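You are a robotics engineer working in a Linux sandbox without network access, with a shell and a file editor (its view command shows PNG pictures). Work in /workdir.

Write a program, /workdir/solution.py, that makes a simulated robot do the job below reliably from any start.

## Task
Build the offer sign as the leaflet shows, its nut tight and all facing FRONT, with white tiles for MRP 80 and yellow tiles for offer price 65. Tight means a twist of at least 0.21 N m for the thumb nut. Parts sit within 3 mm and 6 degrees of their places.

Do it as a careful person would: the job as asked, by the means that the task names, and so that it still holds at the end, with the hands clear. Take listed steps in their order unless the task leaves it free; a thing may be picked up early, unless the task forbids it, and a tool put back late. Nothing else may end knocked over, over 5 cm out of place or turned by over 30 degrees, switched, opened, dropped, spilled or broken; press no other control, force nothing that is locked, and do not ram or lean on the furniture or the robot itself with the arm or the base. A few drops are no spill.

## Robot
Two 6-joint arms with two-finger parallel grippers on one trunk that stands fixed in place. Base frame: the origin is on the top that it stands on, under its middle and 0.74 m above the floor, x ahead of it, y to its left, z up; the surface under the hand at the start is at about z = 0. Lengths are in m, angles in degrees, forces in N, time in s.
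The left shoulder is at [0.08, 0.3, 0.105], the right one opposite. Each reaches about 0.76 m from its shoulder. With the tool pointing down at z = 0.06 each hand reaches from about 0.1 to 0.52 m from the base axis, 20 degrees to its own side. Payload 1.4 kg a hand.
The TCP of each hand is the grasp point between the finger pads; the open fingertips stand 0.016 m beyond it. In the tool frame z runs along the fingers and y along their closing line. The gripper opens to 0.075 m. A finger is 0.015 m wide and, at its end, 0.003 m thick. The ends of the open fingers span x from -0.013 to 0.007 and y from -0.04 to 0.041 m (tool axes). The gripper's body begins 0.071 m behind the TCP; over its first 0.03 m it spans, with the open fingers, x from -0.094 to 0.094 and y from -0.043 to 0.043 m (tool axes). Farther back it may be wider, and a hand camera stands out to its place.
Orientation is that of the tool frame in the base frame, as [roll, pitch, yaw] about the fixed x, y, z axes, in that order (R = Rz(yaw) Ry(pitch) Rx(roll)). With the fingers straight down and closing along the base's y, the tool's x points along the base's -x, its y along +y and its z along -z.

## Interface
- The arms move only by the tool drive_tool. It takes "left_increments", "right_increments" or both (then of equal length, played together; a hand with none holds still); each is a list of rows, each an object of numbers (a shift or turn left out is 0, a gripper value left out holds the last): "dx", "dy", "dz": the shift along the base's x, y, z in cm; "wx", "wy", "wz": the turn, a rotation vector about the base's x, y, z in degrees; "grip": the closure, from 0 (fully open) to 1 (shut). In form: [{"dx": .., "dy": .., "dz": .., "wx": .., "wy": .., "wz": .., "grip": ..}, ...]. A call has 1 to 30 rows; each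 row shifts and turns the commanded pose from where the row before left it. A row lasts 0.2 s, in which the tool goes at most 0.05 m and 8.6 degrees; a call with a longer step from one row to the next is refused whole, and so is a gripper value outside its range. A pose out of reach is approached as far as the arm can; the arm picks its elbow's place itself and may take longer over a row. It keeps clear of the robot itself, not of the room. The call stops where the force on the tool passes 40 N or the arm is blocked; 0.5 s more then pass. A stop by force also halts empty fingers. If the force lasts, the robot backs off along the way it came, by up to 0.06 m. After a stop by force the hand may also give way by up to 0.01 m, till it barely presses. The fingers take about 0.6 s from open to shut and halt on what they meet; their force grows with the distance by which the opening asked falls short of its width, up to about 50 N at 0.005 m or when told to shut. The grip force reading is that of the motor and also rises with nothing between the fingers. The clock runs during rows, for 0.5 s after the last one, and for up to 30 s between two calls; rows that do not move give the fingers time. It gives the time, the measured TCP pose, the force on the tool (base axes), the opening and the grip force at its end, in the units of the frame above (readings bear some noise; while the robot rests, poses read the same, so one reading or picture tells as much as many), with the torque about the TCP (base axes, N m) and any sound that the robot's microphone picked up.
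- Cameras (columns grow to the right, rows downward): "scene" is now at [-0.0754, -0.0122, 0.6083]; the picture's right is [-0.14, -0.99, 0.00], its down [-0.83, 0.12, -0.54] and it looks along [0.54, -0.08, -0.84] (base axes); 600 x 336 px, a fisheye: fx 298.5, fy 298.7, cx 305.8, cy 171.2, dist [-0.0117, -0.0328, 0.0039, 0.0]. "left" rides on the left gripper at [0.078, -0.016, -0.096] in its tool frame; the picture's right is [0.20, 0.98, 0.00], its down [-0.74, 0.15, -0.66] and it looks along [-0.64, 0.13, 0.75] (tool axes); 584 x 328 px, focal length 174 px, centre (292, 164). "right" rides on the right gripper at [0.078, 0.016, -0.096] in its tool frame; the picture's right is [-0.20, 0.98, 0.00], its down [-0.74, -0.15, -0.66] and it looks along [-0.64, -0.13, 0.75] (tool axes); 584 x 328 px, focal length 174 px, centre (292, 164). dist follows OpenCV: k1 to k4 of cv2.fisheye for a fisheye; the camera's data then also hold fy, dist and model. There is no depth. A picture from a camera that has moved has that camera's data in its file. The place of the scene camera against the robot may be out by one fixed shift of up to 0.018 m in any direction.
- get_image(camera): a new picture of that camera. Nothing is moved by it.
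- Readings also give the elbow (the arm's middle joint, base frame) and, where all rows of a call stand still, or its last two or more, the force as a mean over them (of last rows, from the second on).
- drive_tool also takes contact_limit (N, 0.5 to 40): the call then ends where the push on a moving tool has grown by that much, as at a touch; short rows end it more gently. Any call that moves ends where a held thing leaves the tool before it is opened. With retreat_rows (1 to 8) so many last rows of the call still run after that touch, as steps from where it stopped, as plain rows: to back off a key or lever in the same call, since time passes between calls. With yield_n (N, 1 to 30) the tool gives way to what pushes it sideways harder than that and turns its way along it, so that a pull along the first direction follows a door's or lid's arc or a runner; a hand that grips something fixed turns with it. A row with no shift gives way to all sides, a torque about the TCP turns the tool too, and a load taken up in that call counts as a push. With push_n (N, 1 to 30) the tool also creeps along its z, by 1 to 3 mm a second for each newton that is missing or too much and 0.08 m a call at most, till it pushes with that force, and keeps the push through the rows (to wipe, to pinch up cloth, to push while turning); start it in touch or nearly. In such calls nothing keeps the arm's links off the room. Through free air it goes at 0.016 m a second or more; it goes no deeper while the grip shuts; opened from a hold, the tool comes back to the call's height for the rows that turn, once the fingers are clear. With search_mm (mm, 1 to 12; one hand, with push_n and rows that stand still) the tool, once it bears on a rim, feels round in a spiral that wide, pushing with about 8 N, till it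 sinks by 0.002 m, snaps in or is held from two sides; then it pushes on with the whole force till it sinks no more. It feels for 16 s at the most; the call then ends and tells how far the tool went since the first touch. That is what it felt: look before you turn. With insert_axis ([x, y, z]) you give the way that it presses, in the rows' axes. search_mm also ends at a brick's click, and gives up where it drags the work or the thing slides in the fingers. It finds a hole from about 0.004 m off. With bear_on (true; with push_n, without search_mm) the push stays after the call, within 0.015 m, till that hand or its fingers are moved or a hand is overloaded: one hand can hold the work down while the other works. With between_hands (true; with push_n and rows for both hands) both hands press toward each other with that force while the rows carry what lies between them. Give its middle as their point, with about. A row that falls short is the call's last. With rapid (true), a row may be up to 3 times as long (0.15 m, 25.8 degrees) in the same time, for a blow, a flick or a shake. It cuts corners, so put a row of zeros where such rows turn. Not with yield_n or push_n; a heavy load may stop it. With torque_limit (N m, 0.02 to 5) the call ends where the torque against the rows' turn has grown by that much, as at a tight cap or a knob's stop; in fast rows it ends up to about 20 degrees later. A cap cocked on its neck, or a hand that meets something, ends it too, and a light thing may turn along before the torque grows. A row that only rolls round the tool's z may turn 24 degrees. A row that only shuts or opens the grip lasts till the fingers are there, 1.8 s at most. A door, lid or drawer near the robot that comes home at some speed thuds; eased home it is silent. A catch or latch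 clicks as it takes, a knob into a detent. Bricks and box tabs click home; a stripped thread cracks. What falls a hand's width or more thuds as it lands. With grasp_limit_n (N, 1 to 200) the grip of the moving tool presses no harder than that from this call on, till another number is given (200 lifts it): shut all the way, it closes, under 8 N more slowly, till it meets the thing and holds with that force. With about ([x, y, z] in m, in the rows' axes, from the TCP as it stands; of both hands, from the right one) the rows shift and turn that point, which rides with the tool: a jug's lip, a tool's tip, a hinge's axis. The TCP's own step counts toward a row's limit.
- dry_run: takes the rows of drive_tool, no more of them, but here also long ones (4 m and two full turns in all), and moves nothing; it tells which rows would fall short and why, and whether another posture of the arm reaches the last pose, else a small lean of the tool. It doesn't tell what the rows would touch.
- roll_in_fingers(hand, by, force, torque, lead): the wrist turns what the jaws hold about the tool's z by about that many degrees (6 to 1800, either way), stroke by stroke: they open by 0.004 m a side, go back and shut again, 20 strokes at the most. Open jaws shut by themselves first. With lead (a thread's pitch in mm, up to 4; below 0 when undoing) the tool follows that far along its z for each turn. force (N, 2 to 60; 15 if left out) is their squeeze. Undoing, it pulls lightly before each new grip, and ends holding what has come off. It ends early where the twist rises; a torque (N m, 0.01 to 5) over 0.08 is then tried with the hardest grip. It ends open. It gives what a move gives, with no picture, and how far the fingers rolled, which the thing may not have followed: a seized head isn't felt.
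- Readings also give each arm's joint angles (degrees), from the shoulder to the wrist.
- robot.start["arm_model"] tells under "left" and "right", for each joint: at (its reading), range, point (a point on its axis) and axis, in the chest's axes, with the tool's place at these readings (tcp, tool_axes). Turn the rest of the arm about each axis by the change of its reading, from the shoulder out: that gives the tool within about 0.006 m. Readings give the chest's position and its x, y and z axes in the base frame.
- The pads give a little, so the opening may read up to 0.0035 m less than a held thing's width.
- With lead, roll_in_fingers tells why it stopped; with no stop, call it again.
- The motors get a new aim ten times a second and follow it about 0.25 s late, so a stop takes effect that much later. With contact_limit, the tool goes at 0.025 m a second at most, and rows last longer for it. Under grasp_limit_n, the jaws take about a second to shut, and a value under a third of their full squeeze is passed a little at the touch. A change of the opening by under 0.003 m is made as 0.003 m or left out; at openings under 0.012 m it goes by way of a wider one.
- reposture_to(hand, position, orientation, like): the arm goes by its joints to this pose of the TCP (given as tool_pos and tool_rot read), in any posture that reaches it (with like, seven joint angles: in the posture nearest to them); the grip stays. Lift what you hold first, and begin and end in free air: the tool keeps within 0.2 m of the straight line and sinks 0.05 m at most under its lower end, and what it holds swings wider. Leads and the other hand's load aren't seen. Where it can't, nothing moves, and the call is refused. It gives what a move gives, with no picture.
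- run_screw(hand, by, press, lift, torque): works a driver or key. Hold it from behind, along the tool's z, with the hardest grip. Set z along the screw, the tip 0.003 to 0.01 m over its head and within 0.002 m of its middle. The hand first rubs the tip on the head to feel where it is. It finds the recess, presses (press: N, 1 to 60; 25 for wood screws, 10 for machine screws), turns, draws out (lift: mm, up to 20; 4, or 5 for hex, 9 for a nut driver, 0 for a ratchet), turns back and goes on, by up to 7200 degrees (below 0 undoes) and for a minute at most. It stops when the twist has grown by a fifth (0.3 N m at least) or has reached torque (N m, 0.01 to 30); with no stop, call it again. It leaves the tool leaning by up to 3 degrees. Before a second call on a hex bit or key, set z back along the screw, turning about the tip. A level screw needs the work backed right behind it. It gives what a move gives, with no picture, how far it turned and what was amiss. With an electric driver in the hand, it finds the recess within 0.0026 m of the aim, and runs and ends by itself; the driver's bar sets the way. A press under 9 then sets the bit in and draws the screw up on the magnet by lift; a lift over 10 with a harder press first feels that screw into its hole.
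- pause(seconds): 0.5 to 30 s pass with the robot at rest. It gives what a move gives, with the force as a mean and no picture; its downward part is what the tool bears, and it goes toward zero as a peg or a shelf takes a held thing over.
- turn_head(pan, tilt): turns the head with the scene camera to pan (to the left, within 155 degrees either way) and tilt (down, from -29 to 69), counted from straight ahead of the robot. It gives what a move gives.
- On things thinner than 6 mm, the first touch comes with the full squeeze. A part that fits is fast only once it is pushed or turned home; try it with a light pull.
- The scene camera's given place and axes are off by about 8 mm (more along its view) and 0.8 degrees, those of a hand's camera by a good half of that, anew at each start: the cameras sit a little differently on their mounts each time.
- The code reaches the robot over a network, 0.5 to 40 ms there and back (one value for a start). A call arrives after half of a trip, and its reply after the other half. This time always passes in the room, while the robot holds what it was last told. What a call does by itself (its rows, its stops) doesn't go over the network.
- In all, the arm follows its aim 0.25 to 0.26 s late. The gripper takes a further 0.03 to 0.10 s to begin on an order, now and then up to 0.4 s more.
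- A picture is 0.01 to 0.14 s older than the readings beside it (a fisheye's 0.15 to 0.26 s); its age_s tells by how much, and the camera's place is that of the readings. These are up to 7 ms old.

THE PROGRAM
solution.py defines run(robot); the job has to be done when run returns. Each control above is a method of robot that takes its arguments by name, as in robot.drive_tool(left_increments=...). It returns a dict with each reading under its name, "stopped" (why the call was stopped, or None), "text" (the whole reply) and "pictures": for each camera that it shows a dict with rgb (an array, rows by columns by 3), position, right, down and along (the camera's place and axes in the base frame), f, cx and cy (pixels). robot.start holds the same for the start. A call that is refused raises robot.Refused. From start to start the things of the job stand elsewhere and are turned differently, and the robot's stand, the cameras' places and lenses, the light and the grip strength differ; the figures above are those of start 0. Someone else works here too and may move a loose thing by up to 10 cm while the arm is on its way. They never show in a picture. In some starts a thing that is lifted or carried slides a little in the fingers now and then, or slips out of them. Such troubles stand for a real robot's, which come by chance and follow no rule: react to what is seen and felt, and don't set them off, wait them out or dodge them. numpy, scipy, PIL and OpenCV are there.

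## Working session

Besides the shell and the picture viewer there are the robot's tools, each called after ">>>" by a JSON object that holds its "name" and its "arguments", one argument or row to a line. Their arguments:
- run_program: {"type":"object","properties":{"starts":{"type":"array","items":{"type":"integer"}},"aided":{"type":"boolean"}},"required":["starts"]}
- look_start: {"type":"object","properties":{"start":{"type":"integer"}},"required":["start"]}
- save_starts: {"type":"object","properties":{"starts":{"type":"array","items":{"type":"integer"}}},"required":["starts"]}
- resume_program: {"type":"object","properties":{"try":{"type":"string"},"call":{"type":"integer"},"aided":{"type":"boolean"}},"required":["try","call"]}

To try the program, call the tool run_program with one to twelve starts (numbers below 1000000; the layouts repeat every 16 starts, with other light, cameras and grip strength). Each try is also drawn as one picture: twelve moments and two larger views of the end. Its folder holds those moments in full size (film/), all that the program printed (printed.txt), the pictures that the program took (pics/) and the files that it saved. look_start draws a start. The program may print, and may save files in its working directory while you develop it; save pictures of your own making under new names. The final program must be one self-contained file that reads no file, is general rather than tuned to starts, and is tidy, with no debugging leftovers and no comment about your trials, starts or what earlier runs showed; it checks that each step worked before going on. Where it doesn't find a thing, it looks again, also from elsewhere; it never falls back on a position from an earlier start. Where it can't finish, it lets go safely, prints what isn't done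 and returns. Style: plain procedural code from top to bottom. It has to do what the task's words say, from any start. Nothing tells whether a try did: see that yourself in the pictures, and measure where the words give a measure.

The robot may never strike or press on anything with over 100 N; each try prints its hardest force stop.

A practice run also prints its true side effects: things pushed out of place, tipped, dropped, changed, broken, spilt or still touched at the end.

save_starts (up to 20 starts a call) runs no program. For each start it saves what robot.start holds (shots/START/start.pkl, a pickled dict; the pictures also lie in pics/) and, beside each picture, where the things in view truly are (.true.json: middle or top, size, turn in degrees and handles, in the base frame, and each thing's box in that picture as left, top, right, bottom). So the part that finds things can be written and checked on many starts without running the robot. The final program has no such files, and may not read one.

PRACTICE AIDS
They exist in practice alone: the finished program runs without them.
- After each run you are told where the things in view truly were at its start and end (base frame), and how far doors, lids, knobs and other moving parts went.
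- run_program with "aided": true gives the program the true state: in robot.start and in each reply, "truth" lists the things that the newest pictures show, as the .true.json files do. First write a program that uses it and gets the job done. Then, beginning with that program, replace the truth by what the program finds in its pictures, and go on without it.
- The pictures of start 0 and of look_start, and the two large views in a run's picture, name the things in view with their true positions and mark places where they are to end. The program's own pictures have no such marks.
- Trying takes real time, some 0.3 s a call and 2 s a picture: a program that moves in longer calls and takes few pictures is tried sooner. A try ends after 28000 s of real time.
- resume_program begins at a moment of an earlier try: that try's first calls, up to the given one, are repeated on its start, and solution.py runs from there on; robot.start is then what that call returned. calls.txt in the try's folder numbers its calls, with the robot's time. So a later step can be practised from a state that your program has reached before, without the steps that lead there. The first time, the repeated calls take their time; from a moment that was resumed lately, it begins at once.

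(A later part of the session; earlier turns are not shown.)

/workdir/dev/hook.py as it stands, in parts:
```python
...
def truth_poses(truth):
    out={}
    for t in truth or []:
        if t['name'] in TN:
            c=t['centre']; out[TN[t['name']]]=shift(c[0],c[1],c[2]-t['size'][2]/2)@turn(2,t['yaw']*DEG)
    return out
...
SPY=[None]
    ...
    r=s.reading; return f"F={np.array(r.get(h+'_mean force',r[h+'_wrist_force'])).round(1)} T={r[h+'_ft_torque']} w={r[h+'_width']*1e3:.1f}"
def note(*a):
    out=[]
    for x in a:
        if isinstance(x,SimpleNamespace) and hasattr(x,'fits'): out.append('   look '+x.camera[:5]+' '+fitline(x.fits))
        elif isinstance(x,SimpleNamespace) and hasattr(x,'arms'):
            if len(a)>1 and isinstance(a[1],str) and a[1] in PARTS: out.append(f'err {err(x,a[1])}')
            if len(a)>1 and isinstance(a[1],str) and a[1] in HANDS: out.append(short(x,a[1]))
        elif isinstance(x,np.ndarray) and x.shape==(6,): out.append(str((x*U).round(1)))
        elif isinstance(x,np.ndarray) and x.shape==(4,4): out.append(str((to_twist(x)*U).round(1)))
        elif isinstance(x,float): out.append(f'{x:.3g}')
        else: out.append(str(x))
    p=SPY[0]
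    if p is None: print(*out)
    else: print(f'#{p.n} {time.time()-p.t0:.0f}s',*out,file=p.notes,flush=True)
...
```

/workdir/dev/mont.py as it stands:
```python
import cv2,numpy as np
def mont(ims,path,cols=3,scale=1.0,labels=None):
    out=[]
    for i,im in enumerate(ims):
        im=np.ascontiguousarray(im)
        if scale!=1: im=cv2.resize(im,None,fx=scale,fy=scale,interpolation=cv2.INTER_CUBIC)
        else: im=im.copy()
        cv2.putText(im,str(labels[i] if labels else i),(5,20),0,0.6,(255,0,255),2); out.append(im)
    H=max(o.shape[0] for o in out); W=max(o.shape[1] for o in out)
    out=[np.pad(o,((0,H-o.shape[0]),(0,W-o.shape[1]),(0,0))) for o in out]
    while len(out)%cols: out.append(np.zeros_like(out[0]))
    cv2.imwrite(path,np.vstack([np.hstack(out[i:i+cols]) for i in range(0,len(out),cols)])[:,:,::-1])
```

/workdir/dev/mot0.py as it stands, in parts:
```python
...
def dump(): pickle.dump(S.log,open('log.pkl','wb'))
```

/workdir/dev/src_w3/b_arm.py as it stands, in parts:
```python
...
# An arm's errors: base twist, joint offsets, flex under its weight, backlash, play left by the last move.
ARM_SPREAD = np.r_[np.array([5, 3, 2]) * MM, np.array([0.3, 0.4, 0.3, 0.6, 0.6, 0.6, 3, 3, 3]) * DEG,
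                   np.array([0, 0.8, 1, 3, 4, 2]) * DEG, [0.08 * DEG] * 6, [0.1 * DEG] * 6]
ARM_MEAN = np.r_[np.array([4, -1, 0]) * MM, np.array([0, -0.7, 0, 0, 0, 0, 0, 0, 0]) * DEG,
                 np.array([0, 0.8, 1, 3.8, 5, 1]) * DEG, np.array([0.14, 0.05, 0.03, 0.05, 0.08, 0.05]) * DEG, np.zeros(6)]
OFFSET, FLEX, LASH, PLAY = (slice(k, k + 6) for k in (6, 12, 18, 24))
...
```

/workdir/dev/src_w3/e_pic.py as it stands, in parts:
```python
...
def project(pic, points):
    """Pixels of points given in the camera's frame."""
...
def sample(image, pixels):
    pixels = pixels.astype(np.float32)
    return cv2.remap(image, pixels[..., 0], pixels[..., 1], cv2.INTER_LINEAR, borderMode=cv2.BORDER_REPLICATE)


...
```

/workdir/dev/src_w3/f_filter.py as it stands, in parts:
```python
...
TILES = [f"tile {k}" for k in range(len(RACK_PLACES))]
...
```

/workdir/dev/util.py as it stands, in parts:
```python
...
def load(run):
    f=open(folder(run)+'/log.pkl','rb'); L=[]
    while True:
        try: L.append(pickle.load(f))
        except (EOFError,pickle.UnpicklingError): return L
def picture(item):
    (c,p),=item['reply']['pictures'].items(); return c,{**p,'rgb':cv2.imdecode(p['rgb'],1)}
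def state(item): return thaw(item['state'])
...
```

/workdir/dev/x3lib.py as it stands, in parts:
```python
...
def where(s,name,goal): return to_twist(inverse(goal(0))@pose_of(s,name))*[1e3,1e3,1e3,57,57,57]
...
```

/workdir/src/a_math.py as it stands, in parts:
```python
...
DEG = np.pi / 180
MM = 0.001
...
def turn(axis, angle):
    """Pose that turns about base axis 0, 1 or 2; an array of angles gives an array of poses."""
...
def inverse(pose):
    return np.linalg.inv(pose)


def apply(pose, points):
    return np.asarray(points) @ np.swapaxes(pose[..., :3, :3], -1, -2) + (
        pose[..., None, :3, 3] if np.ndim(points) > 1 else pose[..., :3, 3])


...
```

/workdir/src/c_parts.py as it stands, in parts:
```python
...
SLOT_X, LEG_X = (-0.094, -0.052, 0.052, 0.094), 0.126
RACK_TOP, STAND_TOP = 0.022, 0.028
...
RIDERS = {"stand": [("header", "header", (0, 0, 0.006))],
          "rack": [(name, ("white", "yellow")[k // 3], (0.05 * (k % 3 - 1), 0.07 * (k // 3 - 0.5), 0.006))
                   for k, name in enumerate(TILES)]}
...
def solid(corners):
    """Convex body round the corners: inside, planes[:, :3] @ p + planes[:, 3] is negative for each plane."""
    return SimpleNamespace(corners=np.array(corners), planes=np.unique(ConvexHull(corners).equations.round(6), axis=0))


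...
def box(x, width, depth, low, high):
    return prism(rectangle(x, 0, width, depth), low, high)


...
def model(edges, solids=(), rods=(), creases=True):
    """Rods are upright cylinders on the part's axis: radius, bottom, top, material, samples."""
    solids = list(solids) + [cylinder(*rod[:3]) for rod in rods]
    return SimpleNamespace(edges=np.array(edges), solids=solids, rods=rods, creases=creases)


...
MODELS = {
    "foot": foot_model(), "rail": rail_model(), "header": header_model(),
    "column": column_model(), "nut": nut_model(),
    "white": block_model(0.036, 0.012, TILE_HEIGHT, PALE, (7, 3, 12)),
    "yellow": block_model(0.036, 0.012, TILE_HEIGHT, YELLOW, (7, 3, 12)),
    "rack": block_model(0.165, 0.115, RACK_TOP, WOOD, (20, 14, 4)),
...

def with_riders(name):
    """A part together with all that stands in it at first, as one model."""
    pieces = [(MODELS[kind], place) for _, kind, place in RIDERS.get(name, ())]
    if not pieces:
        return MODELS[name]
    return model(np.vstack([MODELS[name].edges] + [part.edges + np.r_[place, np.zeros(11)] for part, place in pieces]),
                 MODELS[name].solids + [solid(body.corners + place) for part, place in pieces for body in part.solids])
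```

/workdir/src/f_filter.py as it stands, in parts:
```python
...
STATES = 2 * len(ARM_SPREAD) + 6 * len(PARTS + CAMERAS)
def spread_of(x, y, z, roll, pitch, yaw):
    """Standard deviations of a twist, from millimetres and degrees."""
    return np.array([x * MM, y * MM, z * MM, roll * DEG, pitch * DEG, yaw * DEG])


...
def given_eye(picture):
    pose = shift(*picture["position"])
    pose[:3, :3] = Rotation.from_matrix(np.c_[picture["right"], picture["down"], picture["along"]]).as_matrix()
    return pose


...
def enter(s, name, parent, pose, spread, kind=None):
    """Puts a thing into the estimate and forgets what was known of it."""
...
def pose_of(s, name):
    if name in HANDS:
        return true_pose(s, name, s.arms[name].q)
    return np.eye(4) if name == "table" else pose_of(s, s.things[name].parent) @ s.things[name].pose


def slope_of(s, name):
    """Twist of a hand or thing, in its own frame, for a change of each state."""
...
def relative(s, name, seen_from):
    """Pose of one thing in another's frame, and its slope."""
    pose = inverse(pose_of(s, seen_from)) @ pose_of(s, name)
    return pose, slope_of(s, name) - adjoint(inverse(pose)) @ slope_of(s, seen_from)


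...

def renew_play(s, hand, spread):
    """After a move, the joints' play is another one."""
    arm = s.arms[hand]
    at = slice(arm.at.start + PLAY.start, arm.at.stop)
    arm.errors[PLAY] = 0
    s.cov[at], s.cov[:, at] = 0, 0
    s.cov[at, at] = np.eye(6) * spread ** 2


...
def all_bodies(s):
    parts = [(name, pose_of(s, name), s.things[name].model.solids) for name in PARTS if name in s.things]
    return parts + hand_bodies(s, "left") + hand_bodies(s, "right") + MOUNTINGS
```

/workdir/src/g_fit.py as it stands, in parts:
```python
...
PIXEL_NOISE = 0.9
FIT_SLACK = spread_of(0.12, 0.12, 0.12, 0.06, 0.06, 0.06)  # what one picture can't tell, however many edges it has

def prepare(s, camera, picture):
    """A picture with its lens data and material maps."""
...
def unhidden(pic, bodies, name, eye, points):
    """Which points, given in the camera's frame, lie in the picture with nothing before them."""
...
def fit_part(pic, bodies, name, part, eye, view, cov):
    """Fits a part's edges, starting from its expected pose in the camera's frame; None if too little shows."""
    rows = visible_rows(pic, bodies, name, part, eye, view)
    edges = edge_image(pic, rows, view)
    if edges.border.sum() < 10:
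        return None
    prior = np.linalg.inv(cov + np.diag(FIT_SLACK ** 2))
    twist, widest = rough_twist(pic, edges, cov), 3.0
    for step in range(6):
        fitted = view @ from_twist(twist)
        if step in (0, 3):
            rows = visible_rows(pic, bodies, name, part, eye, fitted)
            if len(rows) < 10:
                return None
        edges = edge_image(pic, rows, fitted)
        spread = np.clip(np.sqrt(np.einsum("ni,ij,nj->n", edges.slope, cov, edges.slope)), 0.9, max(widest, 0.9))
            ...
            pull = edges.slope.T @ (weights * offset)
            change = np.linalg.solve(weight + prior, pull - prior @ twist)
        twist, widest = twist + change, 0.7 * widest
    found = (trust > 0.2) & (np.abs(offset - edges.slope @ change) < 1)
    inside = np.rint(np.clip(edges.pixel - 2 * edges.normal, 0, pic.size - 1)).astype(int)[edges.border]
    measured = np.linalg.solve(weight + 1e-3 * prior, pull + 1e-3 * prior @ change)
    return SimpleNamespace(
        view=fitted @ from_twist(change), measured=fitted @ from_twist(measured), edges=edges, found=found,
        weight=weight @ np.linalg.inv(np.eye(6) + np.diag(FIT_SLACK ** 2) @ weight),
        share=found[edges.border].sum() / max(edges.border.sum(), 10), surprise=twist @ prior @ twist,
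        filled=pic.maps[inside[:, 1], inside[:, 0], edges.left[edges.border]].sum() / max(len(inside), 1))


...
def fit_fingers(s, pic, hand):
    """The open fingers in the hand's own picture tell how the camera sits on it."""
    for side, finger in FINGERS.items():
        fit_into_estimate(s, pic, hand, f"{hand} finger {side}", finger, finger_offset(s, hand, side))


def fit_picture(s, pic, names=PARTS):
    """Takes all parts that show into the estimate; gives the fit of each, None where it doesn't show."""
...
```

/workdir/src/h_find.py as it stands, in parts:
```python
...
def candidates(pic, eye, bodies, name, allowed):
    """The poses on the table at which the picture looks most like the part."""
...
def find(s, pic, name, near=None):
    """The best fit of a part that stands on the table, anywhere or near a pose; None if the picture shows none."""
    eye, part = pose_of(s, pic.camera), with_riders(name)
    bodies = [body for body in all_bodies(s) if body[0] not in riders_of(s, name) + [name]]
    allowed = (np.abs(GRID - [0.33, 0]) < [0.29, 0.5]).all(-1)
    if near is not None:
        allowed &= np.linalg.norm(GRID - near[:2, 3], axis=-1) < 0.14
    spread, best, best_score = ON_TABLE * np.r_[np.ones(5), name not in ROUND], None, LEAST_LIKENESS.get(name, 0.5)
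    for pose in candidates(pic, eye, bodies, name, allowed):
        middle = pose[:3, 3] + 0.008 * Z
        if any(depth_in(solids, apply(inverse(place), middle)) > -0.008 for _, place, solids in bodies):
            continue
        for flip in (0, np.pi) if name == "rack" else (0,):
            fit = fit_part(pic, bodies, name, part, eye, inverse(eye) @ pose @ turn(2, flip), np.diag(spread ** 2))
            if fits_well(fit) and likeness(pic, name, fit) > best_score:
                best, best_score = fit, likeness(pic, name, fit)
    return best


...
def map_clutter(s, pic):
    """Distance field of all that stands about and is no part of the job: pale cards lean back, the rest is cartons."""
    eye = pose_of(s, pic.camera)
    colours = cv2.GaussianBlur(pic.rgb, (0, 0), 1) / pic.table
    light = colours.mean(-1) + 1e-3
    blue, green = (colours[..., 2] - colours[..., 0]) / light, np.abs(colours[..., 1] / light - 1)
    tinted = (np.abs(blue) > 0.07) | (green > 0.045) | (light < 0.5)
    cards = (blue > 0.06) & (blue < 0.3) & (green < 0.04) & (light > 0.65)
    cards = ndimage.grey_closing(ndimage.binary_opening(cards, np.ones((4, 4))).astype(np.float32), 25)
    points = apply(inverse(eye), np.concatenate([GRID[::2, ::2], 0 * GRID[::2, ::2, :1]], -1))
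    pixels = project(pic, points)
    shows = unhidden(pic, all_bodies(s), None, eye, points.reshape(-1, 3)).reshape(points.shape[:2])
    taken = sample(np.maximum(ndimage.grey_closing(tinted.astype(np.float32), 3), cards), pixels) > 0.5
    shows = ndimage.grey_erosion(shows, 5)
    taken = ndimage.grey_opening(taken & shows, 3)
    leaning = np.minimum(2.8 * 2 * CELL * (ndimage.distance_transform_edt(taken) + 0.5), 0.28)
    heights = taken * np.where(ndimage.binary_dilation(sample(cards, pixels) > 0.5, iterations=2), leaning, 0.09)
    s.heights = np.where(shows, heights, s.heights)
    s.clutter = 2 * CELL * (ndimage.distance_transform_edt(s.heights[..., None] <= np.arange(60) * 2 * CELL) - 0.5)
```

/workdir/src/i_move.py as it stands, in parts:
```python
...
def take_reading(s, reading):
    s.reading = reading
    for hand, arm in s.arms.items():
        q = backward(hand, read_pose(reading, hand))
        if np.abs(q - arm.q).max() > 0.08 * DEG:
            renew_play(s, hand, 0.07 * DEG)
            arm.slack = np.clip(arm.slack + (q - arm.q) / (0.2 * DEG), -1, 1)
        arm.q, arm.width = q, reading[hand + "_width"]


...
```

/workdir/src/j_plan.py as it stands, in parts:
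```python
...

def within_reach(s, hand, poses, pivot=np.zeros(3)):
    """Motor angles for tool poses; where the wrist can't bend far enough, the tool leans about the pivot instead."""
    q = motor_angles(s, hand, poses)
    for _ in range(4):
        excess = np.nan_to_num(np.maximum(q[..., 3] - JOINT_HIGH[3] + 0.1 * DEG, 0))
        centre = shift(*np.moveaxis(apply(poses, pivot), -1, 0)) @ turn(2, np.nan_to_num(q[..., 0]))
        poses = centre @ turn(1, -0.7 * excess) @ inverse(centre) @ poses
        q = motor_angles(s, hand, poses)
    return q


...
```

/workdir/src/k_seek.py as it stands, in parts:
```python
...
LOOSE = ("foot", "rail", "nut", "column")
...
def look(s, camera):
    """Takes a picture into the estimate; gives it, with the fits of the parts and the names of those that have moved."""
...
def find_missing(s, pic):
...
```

View /workdir/v/a.png

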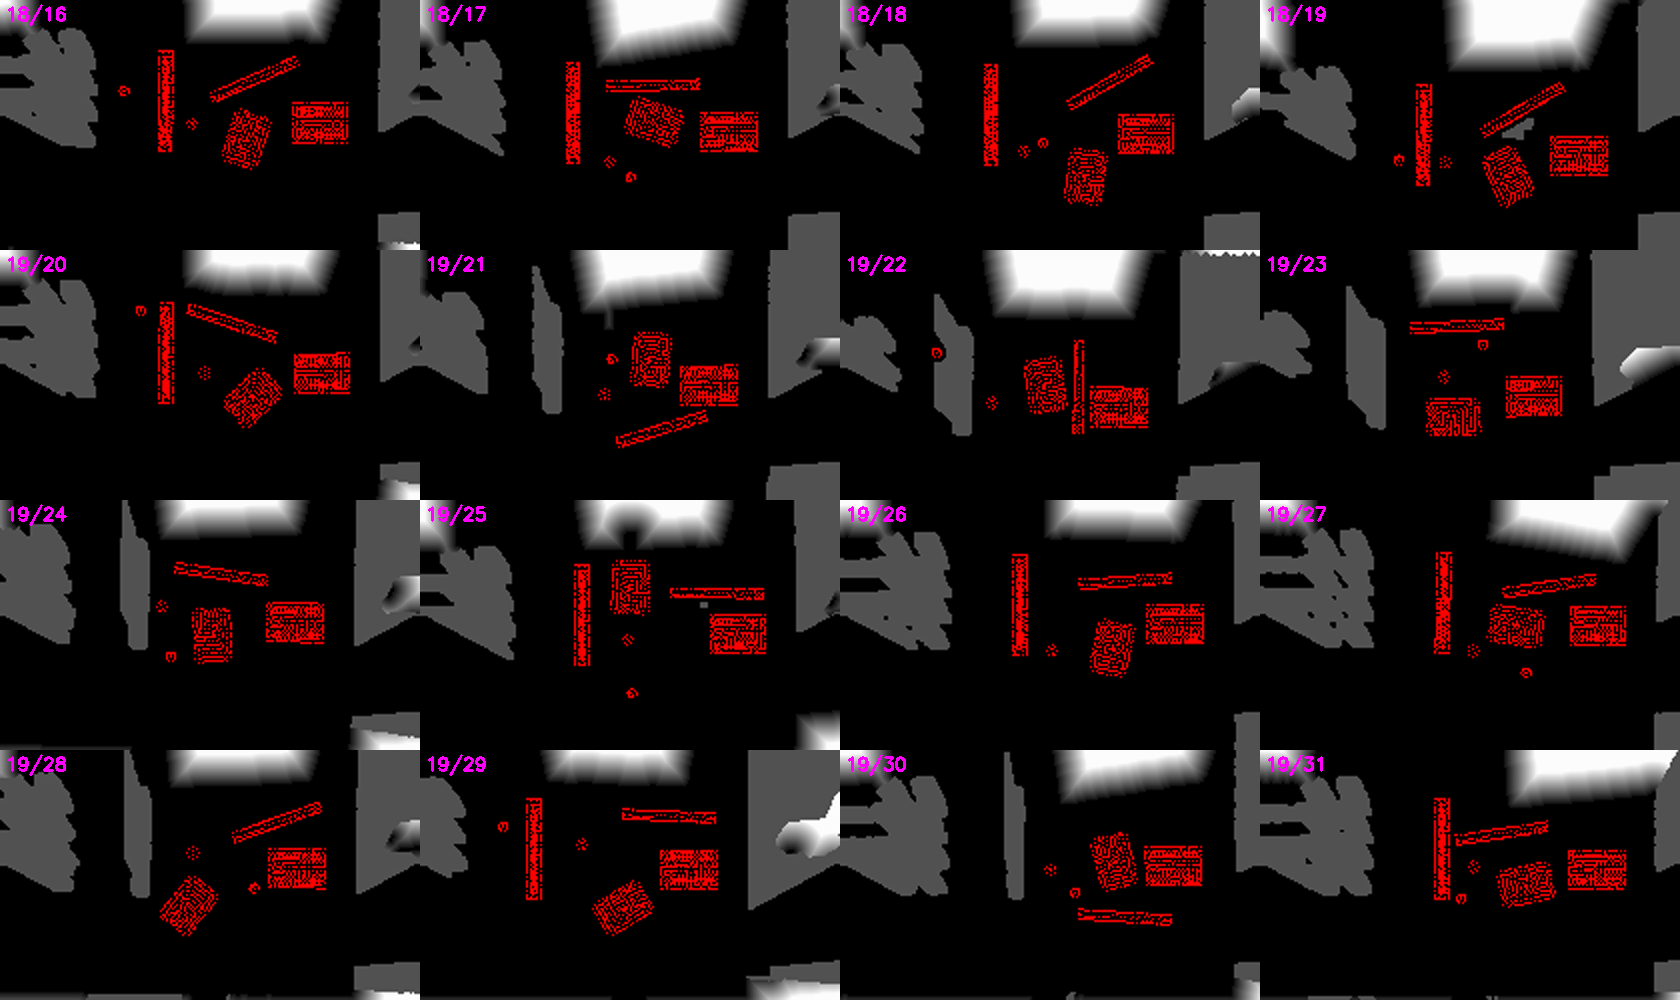

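View /workdir/v/b.png

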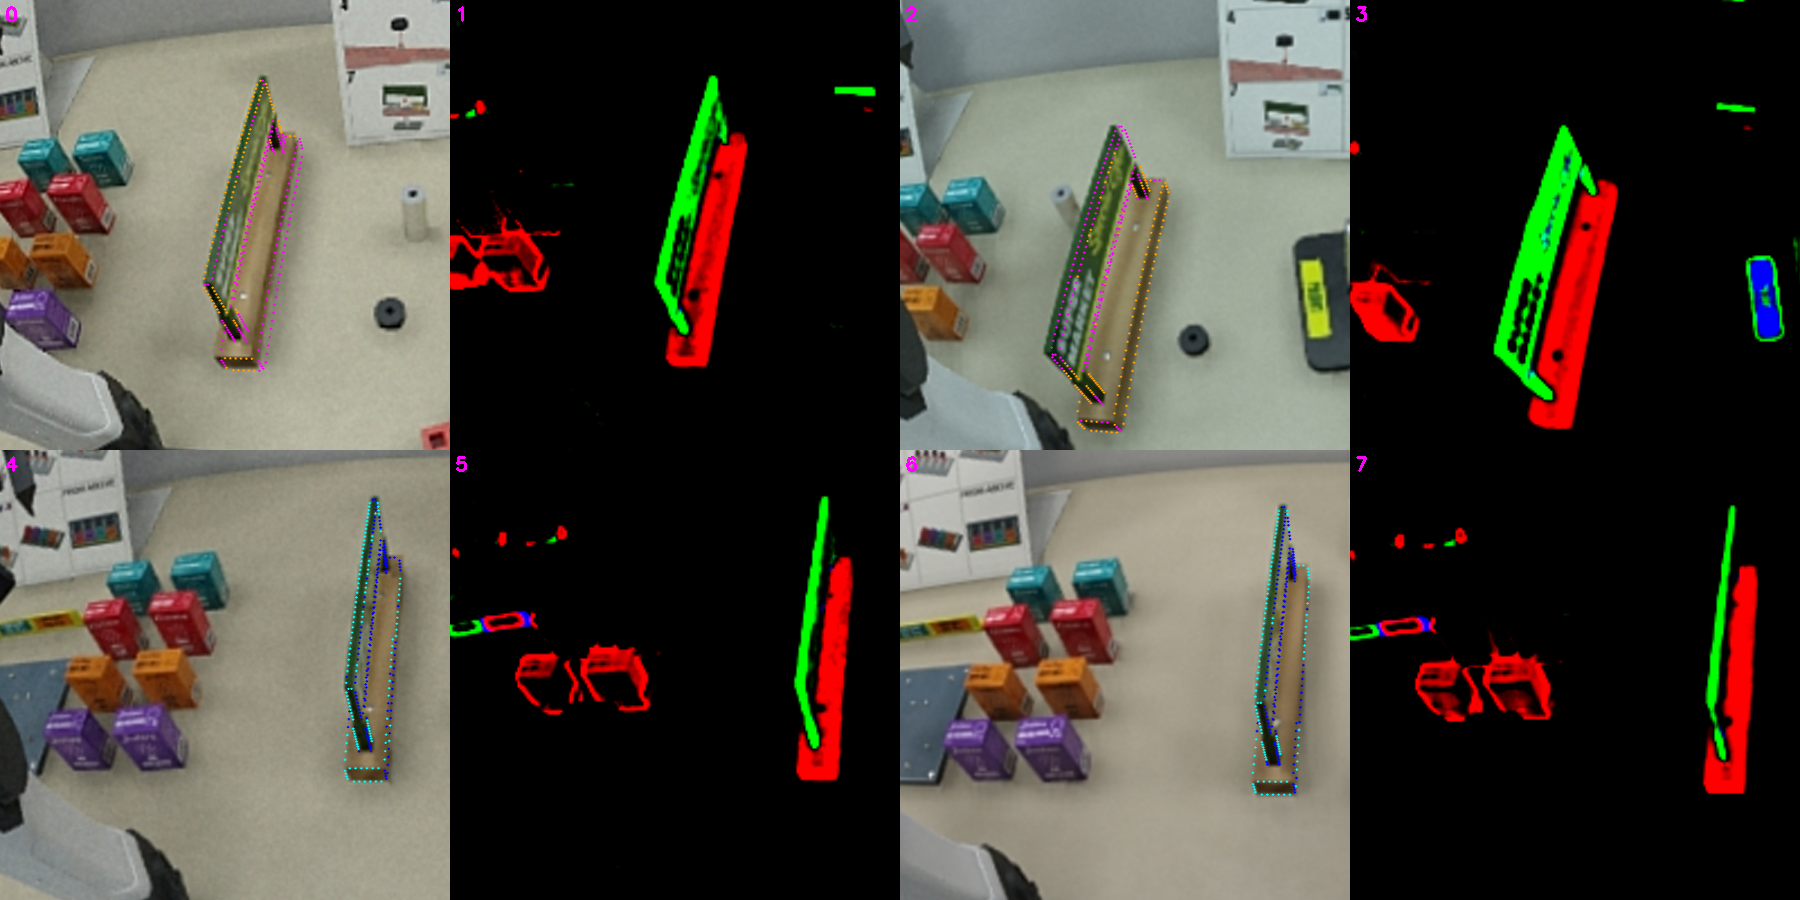

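```bash
cd /workdir; python - <<'EOF'
def sub(f,a,b,n=1):
    t=open('src/'+f).read(); assert a in t,(f,a); open('src/'+f,'w').write(t.replace(a,b) if n==0 else t.replace(a,b,n))
t=open('src/c_parts.py').read(); t=t[:t.index('def with_riders')]+'''def filled_rack():
    tiles = [(MODELS[kind], place) for _, kind, place in RIDERS["rack"]]
    return model(np.vstack([MODELS["rack"].edges] + [tile.edges + np.r_[place, np.zeros(11)] for tile, place in tiles]),
                 MODELS["rack"].solids + [solid(tile.solids[0].corners + place) for tile, place in tiles])


def filled_stand():
    """The header may lean either way, so it only counts for what it may hide."""
    legs = [box(side * LEG_X, 0.016, 0.02, STAND_TOP, 0.08) for side in (-1, 1)]
    return model(MODELS["stand"].edges, MODELS["stand"].solids + legs + [box(0, 0.27, 0.024, 0.072, 0.14)])


AS_FOUND = {**MODELS, "rack": filled_rack(), "stand": filled_stand()}
'''
open('src/c_parts.py','w').write(t)
sub('h_find.py','with_riders(name)','AS_FOUND[name]')
sub('h_find.py','''        for flip in (0, np.pi) if name == "rack" else (0,):
            fit = fit_part(pic, bodies, name, part, eye, inverse(eye) @ pose @ turn(2, flip), np.diag(spread ** 2))
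''','''        for flip in (0, np.pi) if name == "rack" else (0,):
            view = inverse(eye) @ pose @ turn(2, flip)
            along_sight = np.r_[inverse(view)[:3, 3] / eye[2, 3] * height_spread, 0, 0, 0]
            fit = fit_part(pic, bodies, name, part, eye, view, np.diag(spread ** 2) + np.outer(along_sight, along_sight))
''')
sub('h_find.py','''    for pose in candidates(pic, eye, bodies, name, allowed):''','''    rise = eye[2, :3] @ slope_of(s, pic.camera)[:3]
    height_spread = np.sqrt(rise @ s.cov @ rise)
    for pose in candidates(pic, eye, bodies, name, allowed):''')
sub('h_find.py','(np.abs(blue) > 0.07) | (green > 0.045) | (light < 0.5)','(np.abs(blue) > 0.16) | (green > 0.07) | (light < 0.4)')
EOF
cd dev; python f5.py
```

```text
18/16 rack:0.80/12 stand:0.98/8 foot:0.82/10 rail:1.00/8 nut:1.00/9 column:0.96/7 3.3
18/17 rack:0.81/14 stand:0.88/14 foot:0.98/14 rail:0.92/16 nut:1.00/15 column:1.00/15 3.2
18/18 rack:0.84/8 stand:0.98/7 foot:0.92/6 rail:0.98/9 nut:1.00/8 column:1.00/8 3.2
18/19 rack:0.84/14 stand:0.96/15 foot:0.88/14 rail:0.98/13 nut:1.00/14 column:1.00/14 3.4
19/20 rack:0.85/12 stand:0.98/8 foot:0.80/10 rail:0.93/9 nut:1.00/7 column:0.61/8 3.5
19/21 rack:0.89/6 stand:1.00/10 foot:0.85/7 rail:0.99/6 nut:1.00/8 column:1.00/9 3.5
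19/22 rack:0.84/21 stand:1.00/24 foot:0.85/22 rail:0.85/22 nut:1.00/19 column:0.71/22 3.4
19/23 rack:0.88/20 stand:0.98/15 foot:0.76/17 rail:0.89/19 nut:1.00/18 column:0.96/19 3.2
19/24 rack:0.91/15 stand:1.00/12 foot:0.85/14 rail:0.95/18 nut:1.00/15 column:1.00/13 3.2
19/25 rack:0.82/12 stand:1.00/12 foot:0.82/16 rail:1.00/15 nut:1.00/14 column:1.00/13 3.3
19/26 rack:0.71/18 stand:0.86/17 foot:0.79/18 rail:0.95/17 nut:1.00/17 column:NONE 3.2
19/27 rack:0.79/17 stand:0.78/11 foot:0.74/14 rail:0.94/13 nut:1.00/11 column:0.91/14 3.1
19/28 rack:0.91/25 stand:0.92/22 foot:0.75/23 rail:1.00/27 nut:1.00/26 column:1.00/24 3.0
19/29 rack:0.93/10 stand:1.00/9 foot:1.00/9 rail:0.97/10 nut:1.00/11 column:0.54/10 3.1
19/30 rack:0.81/28 stand:0.96/26 foot:0.71/25 rail:1.00/26 nut:1.00/25 column:1.00/24 3.2
19/31 rack:0.78/7 stand:0.92/7 foot:0.99/8 rail:0.94/8 nut:1.00/9 column:1.00/9 3.2
```

```bash
cd /workdir; python - <<'EOF'
def sub(f,a,b,n=1):
    t=open('src/'+f).read(); assert a in t,(f,a); open('src/'+f,'w').write(t.replace(a,b) if n==0 else t.replace(a,b,n))
sub('g_fit.py','''FIT_SLACK = spread_of(0.12, 0.12, 0.12, 0.06, 0.06, 0.06)  # what one picture can't tell, however many edges it has''','''FIT_SLACK = spread_of(0.12, 0.12, 0.12, 0.06, 0.06, 0.06)  # what a close picture can't tell, however many edges it has''')
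sub('g_fit.py','''    prior = np.linalg.inv(cov + np.diag(FIT_SLACK ** 2))
''','''    slack = np.diag(FIT_SLACK ** 2) * max(1, np.linalg.norm(view[:3, 3]) / 0.15) ** 3
    prior = np.linalg.inv(cov + slack)
''')
sub('g_fit.py','np.eye(6) + np.diag(FIT_SLACK ** 2) @ weight','np.eye(6) + slack @ weight')
EOF
cat > dev/f7.py <<'EOF'
from util import *
note=lambda *a:None
runs=sys.argv[1].split(',') if len(sys.argv)>1 else ['19/%d'%k for k in (20,21,24,25,26,27,28,29,30,31)]+['18/%d'%k for k in range(16,20)]
for run in runs:
    L=load(run); s=None; TP={}
    for i in L: TP.update(truth_poses(i['reply'].get('truth')))
    for it in L:
        if it['name']=='drive_tool' and s: take_reading(s,it['reply'])
        if it['name']!='get_image': continue
        c,p=picture(it)
        if s is None:
            s=state(it); enter(s, "scene camera", "table", given_eye(p), spread_of(10, 10, 14, 0.8, 0.8, 0.8)); pic=prepare(s,c,p); find_missing(s,pic); fit_picture(s, pic, ("rack", "stand") + LOOSE)
        else:
            s.robot=SimpleNamespace(get_image=lambda camera:{'pictures':{c:p}}); pic=look(s,c); find_missing(s,pic)
            if len(runs)<3: print(it['n'],c,' '.join(f"{n[:4]}:{f.share:.2f}/{f.surprise:.0f}" for n,f in pic.fits.items() if f and n[:4]!='tile'),(pose_of(s,'foot')-TP['foot'])[:2,3]*1e3)
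    sl=slope_of(s,'foot'); z=lambda h:((s.arms[h].errors-ARM_MEAN)/ARM_SPREAD)[:18]
    print(run,'foot',(pose_of(s,'foot')-TP['foot'])[:2,3]*1e3,'sd',np.sqrt(np.diag(sl@s.cov@sl.T))[:2]*1e3,'chi',round((z('left')**2).sum()),round((z('right')**2).sum()),'base',s.arms['left'].errors[:3]*1e3,s.arms['right'].errors[:3]*1e3)
EOF
cd dev; python f7.py
```

```text
Traceback (most recent call last):
  File "/workdir/dev/f7.py", line 12, in <module>
    s=state(it); enter(s, "scene camera", "table", given_eye(p), spread_of(10, 10, 14, 0.8, 0.8, 0.8)); pic=prepare(s,c,p); find_missing(s,pic); fit_picture(s, pic, ("rack", "stand") + LOOSE)
                                                                                                                            ~~~~~~~~~~~~^^^^^^^
  File "/workdir/src/k_seek.py", line 55, in find_missing
    note("found", name, round(likeness(pic, name, fit), 2), s)
    ~~~~^^^^^^^^^^^^^^^^^^^^^^^^^^^^^^^^^^^^^^^^^^^^^^^^^^^^^^
  File "/workdir/dev/hook.py", line 43, in note
    if len(a)>1 and isinstance(a[1],str) and a[1] in PARTS: out.append(f'err {err(x,a[1])}')
                                                                              ~~~^^^^^^^^
  File "/workdir/dev/hook.py", line 33, in err
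    T=SPY[0].truth.get(name)
      ^^^^^^^^^^^^
AttributeError: 'NoneType' object has no attribute 'truth'
```

```bash
cd /workdir/dev; python - <<'EOF'
t=open('hook.py').read()
t=t.replace("""def note(*a):
    out=[]
""","""def note(*a):
    out=[]
    if SPY[0] is None and not __import__('os').environ.get('V'): return
""").replace("T=SPY[0].truth.get(name)","T=SPY[0] and SPY[0].truth.get(name)")
open('hook.py','w').write(t)
EOF
python f7.py
```

```text
/workdir/dev/f7.py:16: RuntimeWarning: invalid value encountered in divide
  sl=slope_of(s,'foot'); z=lambda h:((s.arms[h].errors-ARM_MEAN)/ARM_SPREAD)[:18]
Traceback (most recent call last):
  File "/workdir/dev/f7.py", line 17, in <module>
    print(run,'foot',(pose_of(s,'foot')-TP['foot'])[:2,3]*1e3,'sd',np.sqrt(np.diag(sl@s.cov@sl.T))[:2]*1e3,'chi',round((z('left')**2).sum()),round((z('right')**2).sum()),'base',s.arms['left'].errors[:3]*1e3,s.arms['right'].errors[:3]*1e3)
                                                                                                                 ~~~~~^^^^^^^^^^^^^^^^^^^^^^
ValueError: cannot convert float NaN to integer
```

```bash
cd /workdir/dev; sed -i 's|/ARM_SPREAD)|/(ARM_SPREAD+1e-9))|' f7.py; python f7.py
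```

```text
19/20 foot [ 3.88 -3.29] sd [2.91 3.21] chi 2 7 base [ 5.68 -3.16 -1.08] [0.81 1.95 0.71]
19/21 foot [6.73 1.05] sd [3.46 2.93] chi 1 5 base [ 2.43  1.44 -0.19] [ 5.57 -3.37 -0.38]
19/24 foot [-3.78  2.26] sd [3.49 2.68] chi 5 3 base [ 9.56 -3.23  0.06] [-0.67  0.14 -1.15]
19/25 foot [ 2.29 -5.55] sd [3.48 3.19] chi 2 3 base [-0.31 -0.25  0.16] [10.16 -0.44 -0.91]
19/26 foot [ 7.05 -2.63] sd [3.55 2.81] chi 2 6 base [ 5.93 -0.09  0.82] [-2.   -0.57 -0.62]
19/27 foot [ 0.91 -1.23] sd [2.86 3.5 ] chi 3 6 base [ 8.2  -3.02  0.72] [-3.1   1.88 -1.01]
19/28 foot [0.07 0.02] sd [3.27 2.93] chi 3 2 base [ 6.37 -1.99 -0.08] [ 4.52 -1.9  -1.06]
19/29 foot [11.76  1.22] sd [2.82 3.26] chi 2 9 base [ 9.94 -1.07  0.12] [-4.07  0.01 -0.37]
19/30 foot [3.71 0.09] sd [3.65 2.8 ] chi 2 4 base [ 9.34 -2.18 -0.23] [-0.17 -1.4  -0.75]
19/31 foot [14.27 -0.59] sd [2.66 3.62] chi 14 11 base [-8.18  1.4   0.3 ] [13.46 -2.83 -1.13]
18/16 foot [4.67 1.68] sd [3.4  2.81] chi 2 3 base [ 6.39 -1.81 -0.65] [-0.33  0.67  0.2 ]
18/17 foot [ 4.06 -3.14] sd [2.87 3.4 ] chi 0 2 base [ 5.53 -0.48  0.15] [ 5.09 -2.18 -1.39]
18/18 foot [22.95 -0.09] sd [3.5  2.49] chi 4 10 base [3.19 1.93 0.27] [ 1.45 -3.99  0.9 ]
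18/19 foot [10.07 -2.45] sd [3.38 2.49] chi 2 3 base [5.78 0.28 0.12] [-1.1  -0.9   0.68]
```

```bash
cd /workdir/dev; python f7.py 18/18,19/31; python f7.py 19/29,19/27
```

```text
6 left foot:1.00/3 rail:0.99/1 rack:0.89/0 stan:0.49/0 head:0.59/0 nut:1.00/0 colu:0.96/0 [16.66 -2.58]
8 left foot:1.00/2 rail:0.83/0 rack:0.71/0 stan:0.75/1 head:0.67/0 nut:1.00/0 colu:1.00/0 [19.12 -4.32]
11 right foot:0.62/4 rail:0.99/1 rack:0.77/0 stan:0.87/0 head:0.69/0 nut:1.00/0 colu:1.00/0 [21.43 -3.1 ]
13 right foot:0.82/6 rail:0.99/1 rack:0.30/0 stan:0.77/0 head:0.77/0 nut:1.00/0 colu:0.96/0 [23.18 -0.82]
15 scene foot:0.93/0 rail:1.00/0 rack:0.96/0 stan:0.98/1 nut:1.00/0 colu:1.00/0 [23.1  -0.83]
17 right foot:1.00/1 rail:0.91/1 rack:0.83/0 stan:0.69/0 head:0.98/0 [23.11 -0.45]
20 right rail:0.99/1 stan:0.53/0 head:0.99/1 [22.96 -0.1 ]
22 scene foot:0.92/0 rail:1.00/0 rack:0.94/0 stan:0.94/0 nut:1.00/0 colu:0.95/0 [22.95 -0.09]
18/18 foot [22.95 -0.09] sd [3.5  2.49] chi 4 10 base [3.19 1.93 0.27] [ 1.45 -3.99  0.9 ]
6 left foot:0.98/5 rail:0.84/1 rack:1.00/0 stan:0.97/0 head:0.47/0 nut:1.00/0 colu:1.00/0 [18.76  2.86]
8 left foot:0.65/11 rail:0.90/1 rack:0.58/0 stan:0.80/1 head:0.88/1 colu:1.00/0 [25.46 -2.  ]
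11 right foot:1.00/6 rail:0.92/1 rack:1.00/0 stan:0.98/0 head:0.73/1 nut:1.00/0 colu:1.00/0 [15.77 -0.89]
13 right foot:1.00/2 rail:1.00/1 rack:0.92/0 stan:0.94/0 head:0.79/1 nut:1.00/0 colu:0.79/0 [14.92 -1.23]
15 scene foot:0.98/0 rail:0.94/0 rack:0.98/0 stan:0.87/0 nut:1.00/0 colu:1.00/0 [14.94 -1.22]
17 right foot:0.92/2 rail:1.00/1 rack:0.94/0 stan:0.67/0 head:0.94/0 [14.31 -0.42]
20 right rail:0.93/2 stan:0.67/0 head:0.99/0 [14.27 -0.61]
22 scene foot:0.96/0 rail:0.93/0 rack:0.98/0 stan:0.85/0 nut:1.00/0 colu:1.00/0 [14.27 -0.59]
19/31 foot [14.27 -0.59] sd [2.66 3.62] chi 14 11 base [-8.18  1.4   0.3 ] [13.46 -2.83 -1.13]
6 left foot:1.00/1 rail:0.92/0 rack:0.92/0 stan:0.86/1 head:0.70/0 nut:1.00/0 colu:0.91/0 [3.81 2.44]
8 left foot:0.74/0 rail:0.90/0 rack:0.93/0 stan:0.94/0 head:0.74/1 nut:1.00/0 colu:0.96/0 [4.   2.07]
11 right foot:0.99/5 rail:1.00/2 rack:0.98/0 stan:0.98/0 head:0.73/0 nut:1.00/0 [10.99  0.1 ]
13 right foot:1.00/3 rail:0.99/1 rack:0.89/0 stan:1.00/0 head:0.81/0 nut:1.00/0 [12.1   1.47]
15 scene foot:1.00/0 rail:0.98/0 rack:0.96/0 stan:0.72/0 nut:1.00/0 colu:0.67/0 [12.05  1.49]
17 right rail:0.97/0 stan:0.98/0 head:1.00/0 nut:0.90/0 [12.06  1.17]
20 right rail:0.95/3 [11.8   1.22]
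22 scene foot:1.00/0 rail:0.98/0 rack:0.96/0 stan:0.69/0 nut:1.00/0 colu:0.58/0 [11.76  1.22]
19/29 foot [11.76  1.22] sd [2.82 3.26] chi 2 9 base [ 9.94 -1.07  0.12] [-4.07  0.01 -0.37]
6 left foot:0.72/2 rail:0.94/1 rack:0.88/0 stan:0.86/2 head:0.55/1 nut:1.00/0 colu:0.75/1 [-7.56  0.26]
8 left foot:1.00/0 rail:1.00/0 rack:0.40/0 stan:0.65/1 head:0.63/0 nut:1.00/0 colu:0.78/0 [-8.13  0.54]
11 right foot:0.77/5 rail:0.95/3 rack:1.00/0 stan:1.00/1 head:0.69/0 nut:1.00/0 colu:1.00/1 [ 0.86 -0.37]
13 right foot:0.94/0 rail:1.00/0 stan:0.87/0 head:0.79/0 nut:1.00/0 [ 1.29 -0.39]
15 scene foot:0.76/0 rail:0.94/0 rack:0.98/0 stan:0.74/1 nut:1.00/0 colu:1.00/0 [ 1.26 -0.43]
17 right foot:0.84/1 rail:0.93/0 rack:0.91/0 stan:0.90/0 head:0.95/0 [ 0.77 -1.23]
20 right rail:0.99/1 stan:0.67/0 head:1.00/0 [ 0.93 -1.23]
22 scene foot:0.74/0 rail:0.96/0 rack:0.96/0 stan:0.74/1 nut:1.00/0 colu:0.91/0 [ 0.91 -1.23]
19/27 foot [ 0.91 -1.23] sd [2.86 3.5 ] chi 3 6 base [ 8.2  -3.02  0.72] [-3.1   1.88 -1.01]
```

```bash
cd /workdir; python - <<'EOF'
def sub(f,a,b,n=1):
    t=open('src/'+f).read(); assert a in t,(f,a); open('src/'+f,'w').write(t.replace(a,b) if n==0 else t.replace(a,b,n))
sub('b_arm.py','np.array([5, 3, 2]) * MM','np.array([10, 4, 2]) * MM')
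sub('b_arm.py','np.array([4, -1, 0]) * MM','np.zeros(3)')
sub('f_filter.py','''def renew_play(s, hand, spread):
    """After a move, the joints' play is another one."""
    arm = s.arms[hand]
    at = slice(arm.at.start + PLAY.start, arm.at.stop)
    arm.errors[PLAY] = 0
    s.cov[at], s.cov[:, at] = 0, 0
    s.cov[at, at] = np.eye(6) * spread ** 2
''','''def allow_for_move(s, hand, size):
    """After a move the joints' play is another one, and their offsets are known a little less well."""
    arm = s.arms[hand]
    play, offsets = (np.arange(STATES)[arm.at][which] for which in (PLAY, OFFSET))
    arm.errors[PLAY] = 0
    s.cov[play], s.cov[:, play] = 0, 0
    s.cov[play, play] = (0.07 * DEG) ** 2
    s.cov[offsets, offsets] += (0.1 * DEG) ** 2 * size
''')
sub('i_move.py','renew_play(s, hand, 0.07 * DEG)','allow_for_move(s, hand, np.abs(q - arm.q).max())')
EOF
cat > dev/f8.py <<'EOF'
from util import *
runs=['19/%d'%k for k in (20,21,24,25,26,27,28,29,30,31)]+['18/%d'%k for k in range(16,19)]
rows=[]; D=[]
for run in runs:
    L={it['n']:it for it in load(run)}; row=[]
    for n,names in((17,TILES),(20,['rail'])):
        it=L[n]; s=state(it); c,p=picture(it); pic=prepare(s,c,p); fit_fingers(s,pic,c); fit_picture(s,pic)
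        for name in names:
            v,_=relative(s,name,c+' camera'); w,h,y=(.036,.062,-.006) if name!='rail' else (.276,.034,-.014)
            if inverse(v)[1,3]>0: v=v@turn(2,np.pi)
            zz,xx=np.mgrid[h-.0005:0:-.001,-w/2+.0005:w/2:.001]; P=apply(v,np.stack([xx,0*xx+y,zz],-1))
            sh=unhidden(pic,all_bodies(s),name,pose_of(s,pic.camera),P.reshape(-1,3)).reshape(zz.shape)
            im=sample(pic.rgb,project(pic,P)); D.append((name,im,sh)); im=np.where(sh[...,None],im,[0,0,200]).astype(np.uint8)
            row.append(np.pad(im,((0,64-im.shape[0]),(0,2),(0,0))))
    rows.append(np.hstack(row))
pickle.dump(D,open('digits.pkl','wb'))
rows+=[0*rows[0]]; cv2.imwrite('/workdir/v/a.png',cv2.resize(np.hstack([np.vstack(rows[:7]),np.vstack(rows[7:])]),None,fx=1.8,fy=1.8)[...,::-1])
EOF
cd dev; python f8.py
```

```text
(no output)
```

View /workdir/v/a.png

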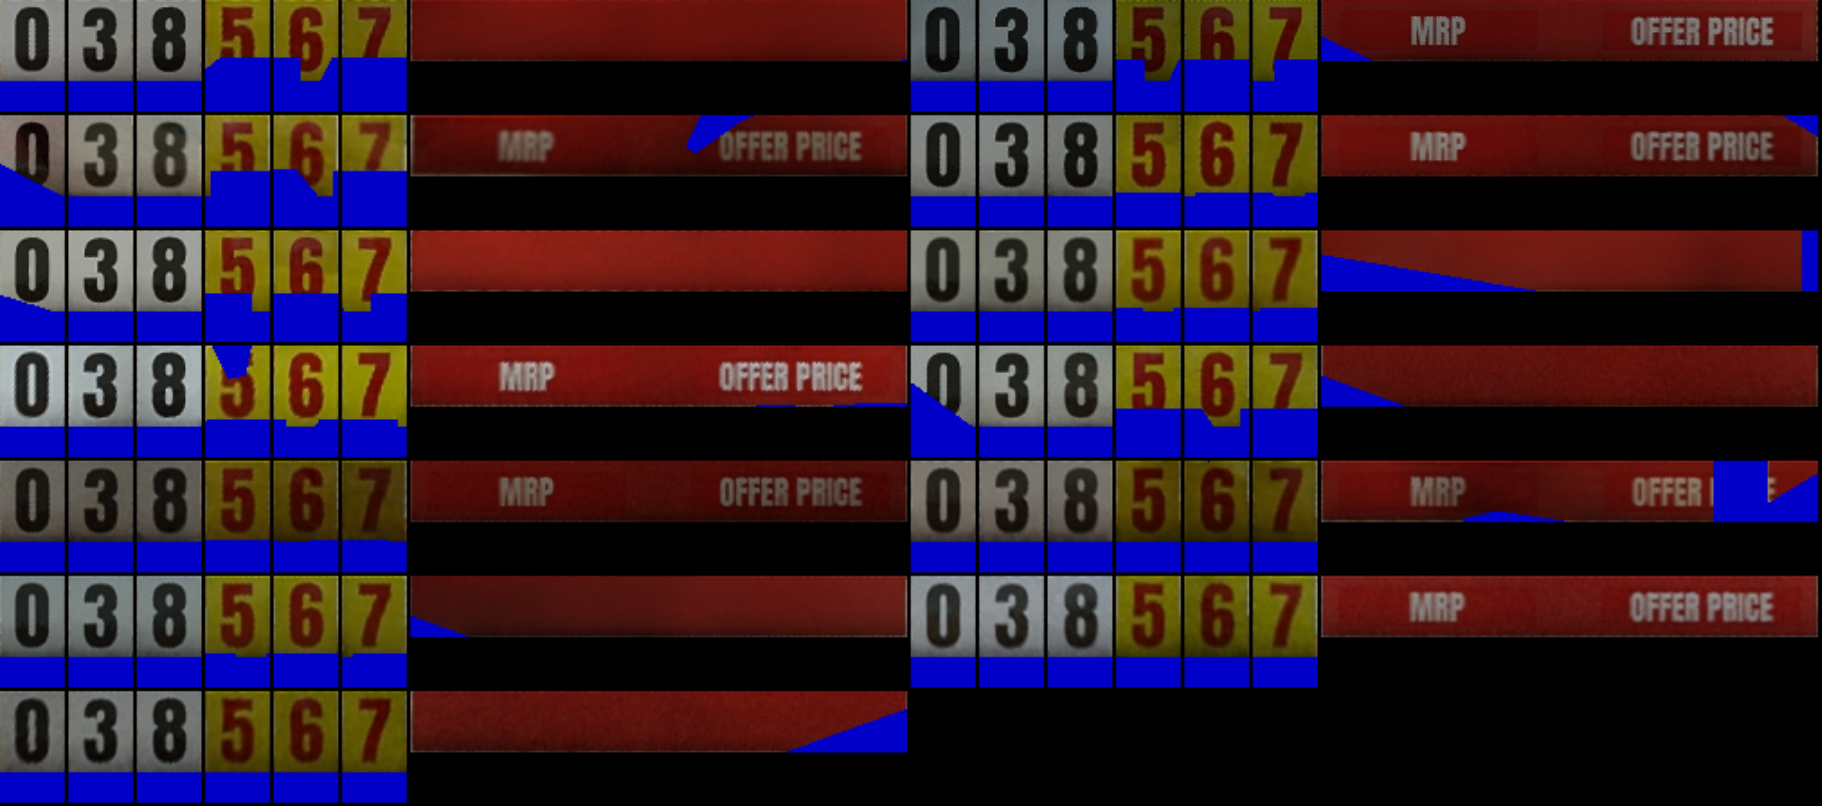

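```bash
cd /workdir/dev; python - <<'EOF'
from util import *
D=pickle.load(open('digits.pkl','rb'))
for k,d in enumerate('038567'):
    A=[]
    for n,im,sh in D:
        if n==TILES[k]:
            g=im[4:40,7:29,1].astype(float); m=sh[4:40,7:29]
            if m.mean()>.95: A.append((g-np.percentile(g,10))/(np.percentile(g,90)-np.percentile(g,10)))
    A=np.mean(A,0); B=cv2.resize(A,(8,12),interpolation=cv2.INTER_AREA)
    print(d,' '.join(''.join('#' if v<.5 else '.' for v in r) for r in B), bytes(np.packbits(B<.5)).hex())
EOF
```

```text
0 ..####.. .######. .##..##. .##..##. .##..##. .##..##. .##..##. .##..##. .##..##. .######. .######. ..####.. 3c7e666666666666667e7e3c
3 ..####.. .######. .##..##. .##..##. ....###. ...###.. ....###. .....##. .##..##. .######. .######. ..####.. 3c7e66660e1c0e06667e7e3c
8 ..####.. .######. .##..##. .##..##. .######. ..#####. .######. .##..##. .##..##. .######. .######. ..####.. 3c7e66667e3e7e66667e7e3c
5 .######. .######. .##..... .##..... .######. .######. .....##. .....##. .##..##. .######. .######. ..####.. 7e7e60607e7e0606667e7e3c
6 ..####.. .######. .##..##. .##..... .##..... .######. .######. .##..### .##..### .######. .######. ..####.. 3c7e6660607e7e67677e7e3c
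7 .######. .######. ....###. ....###. ....##.. ...###.. ...##... ..###... ..###... ..###... ..###... .###.... 7e7e0e0e0c1c183838383870
```

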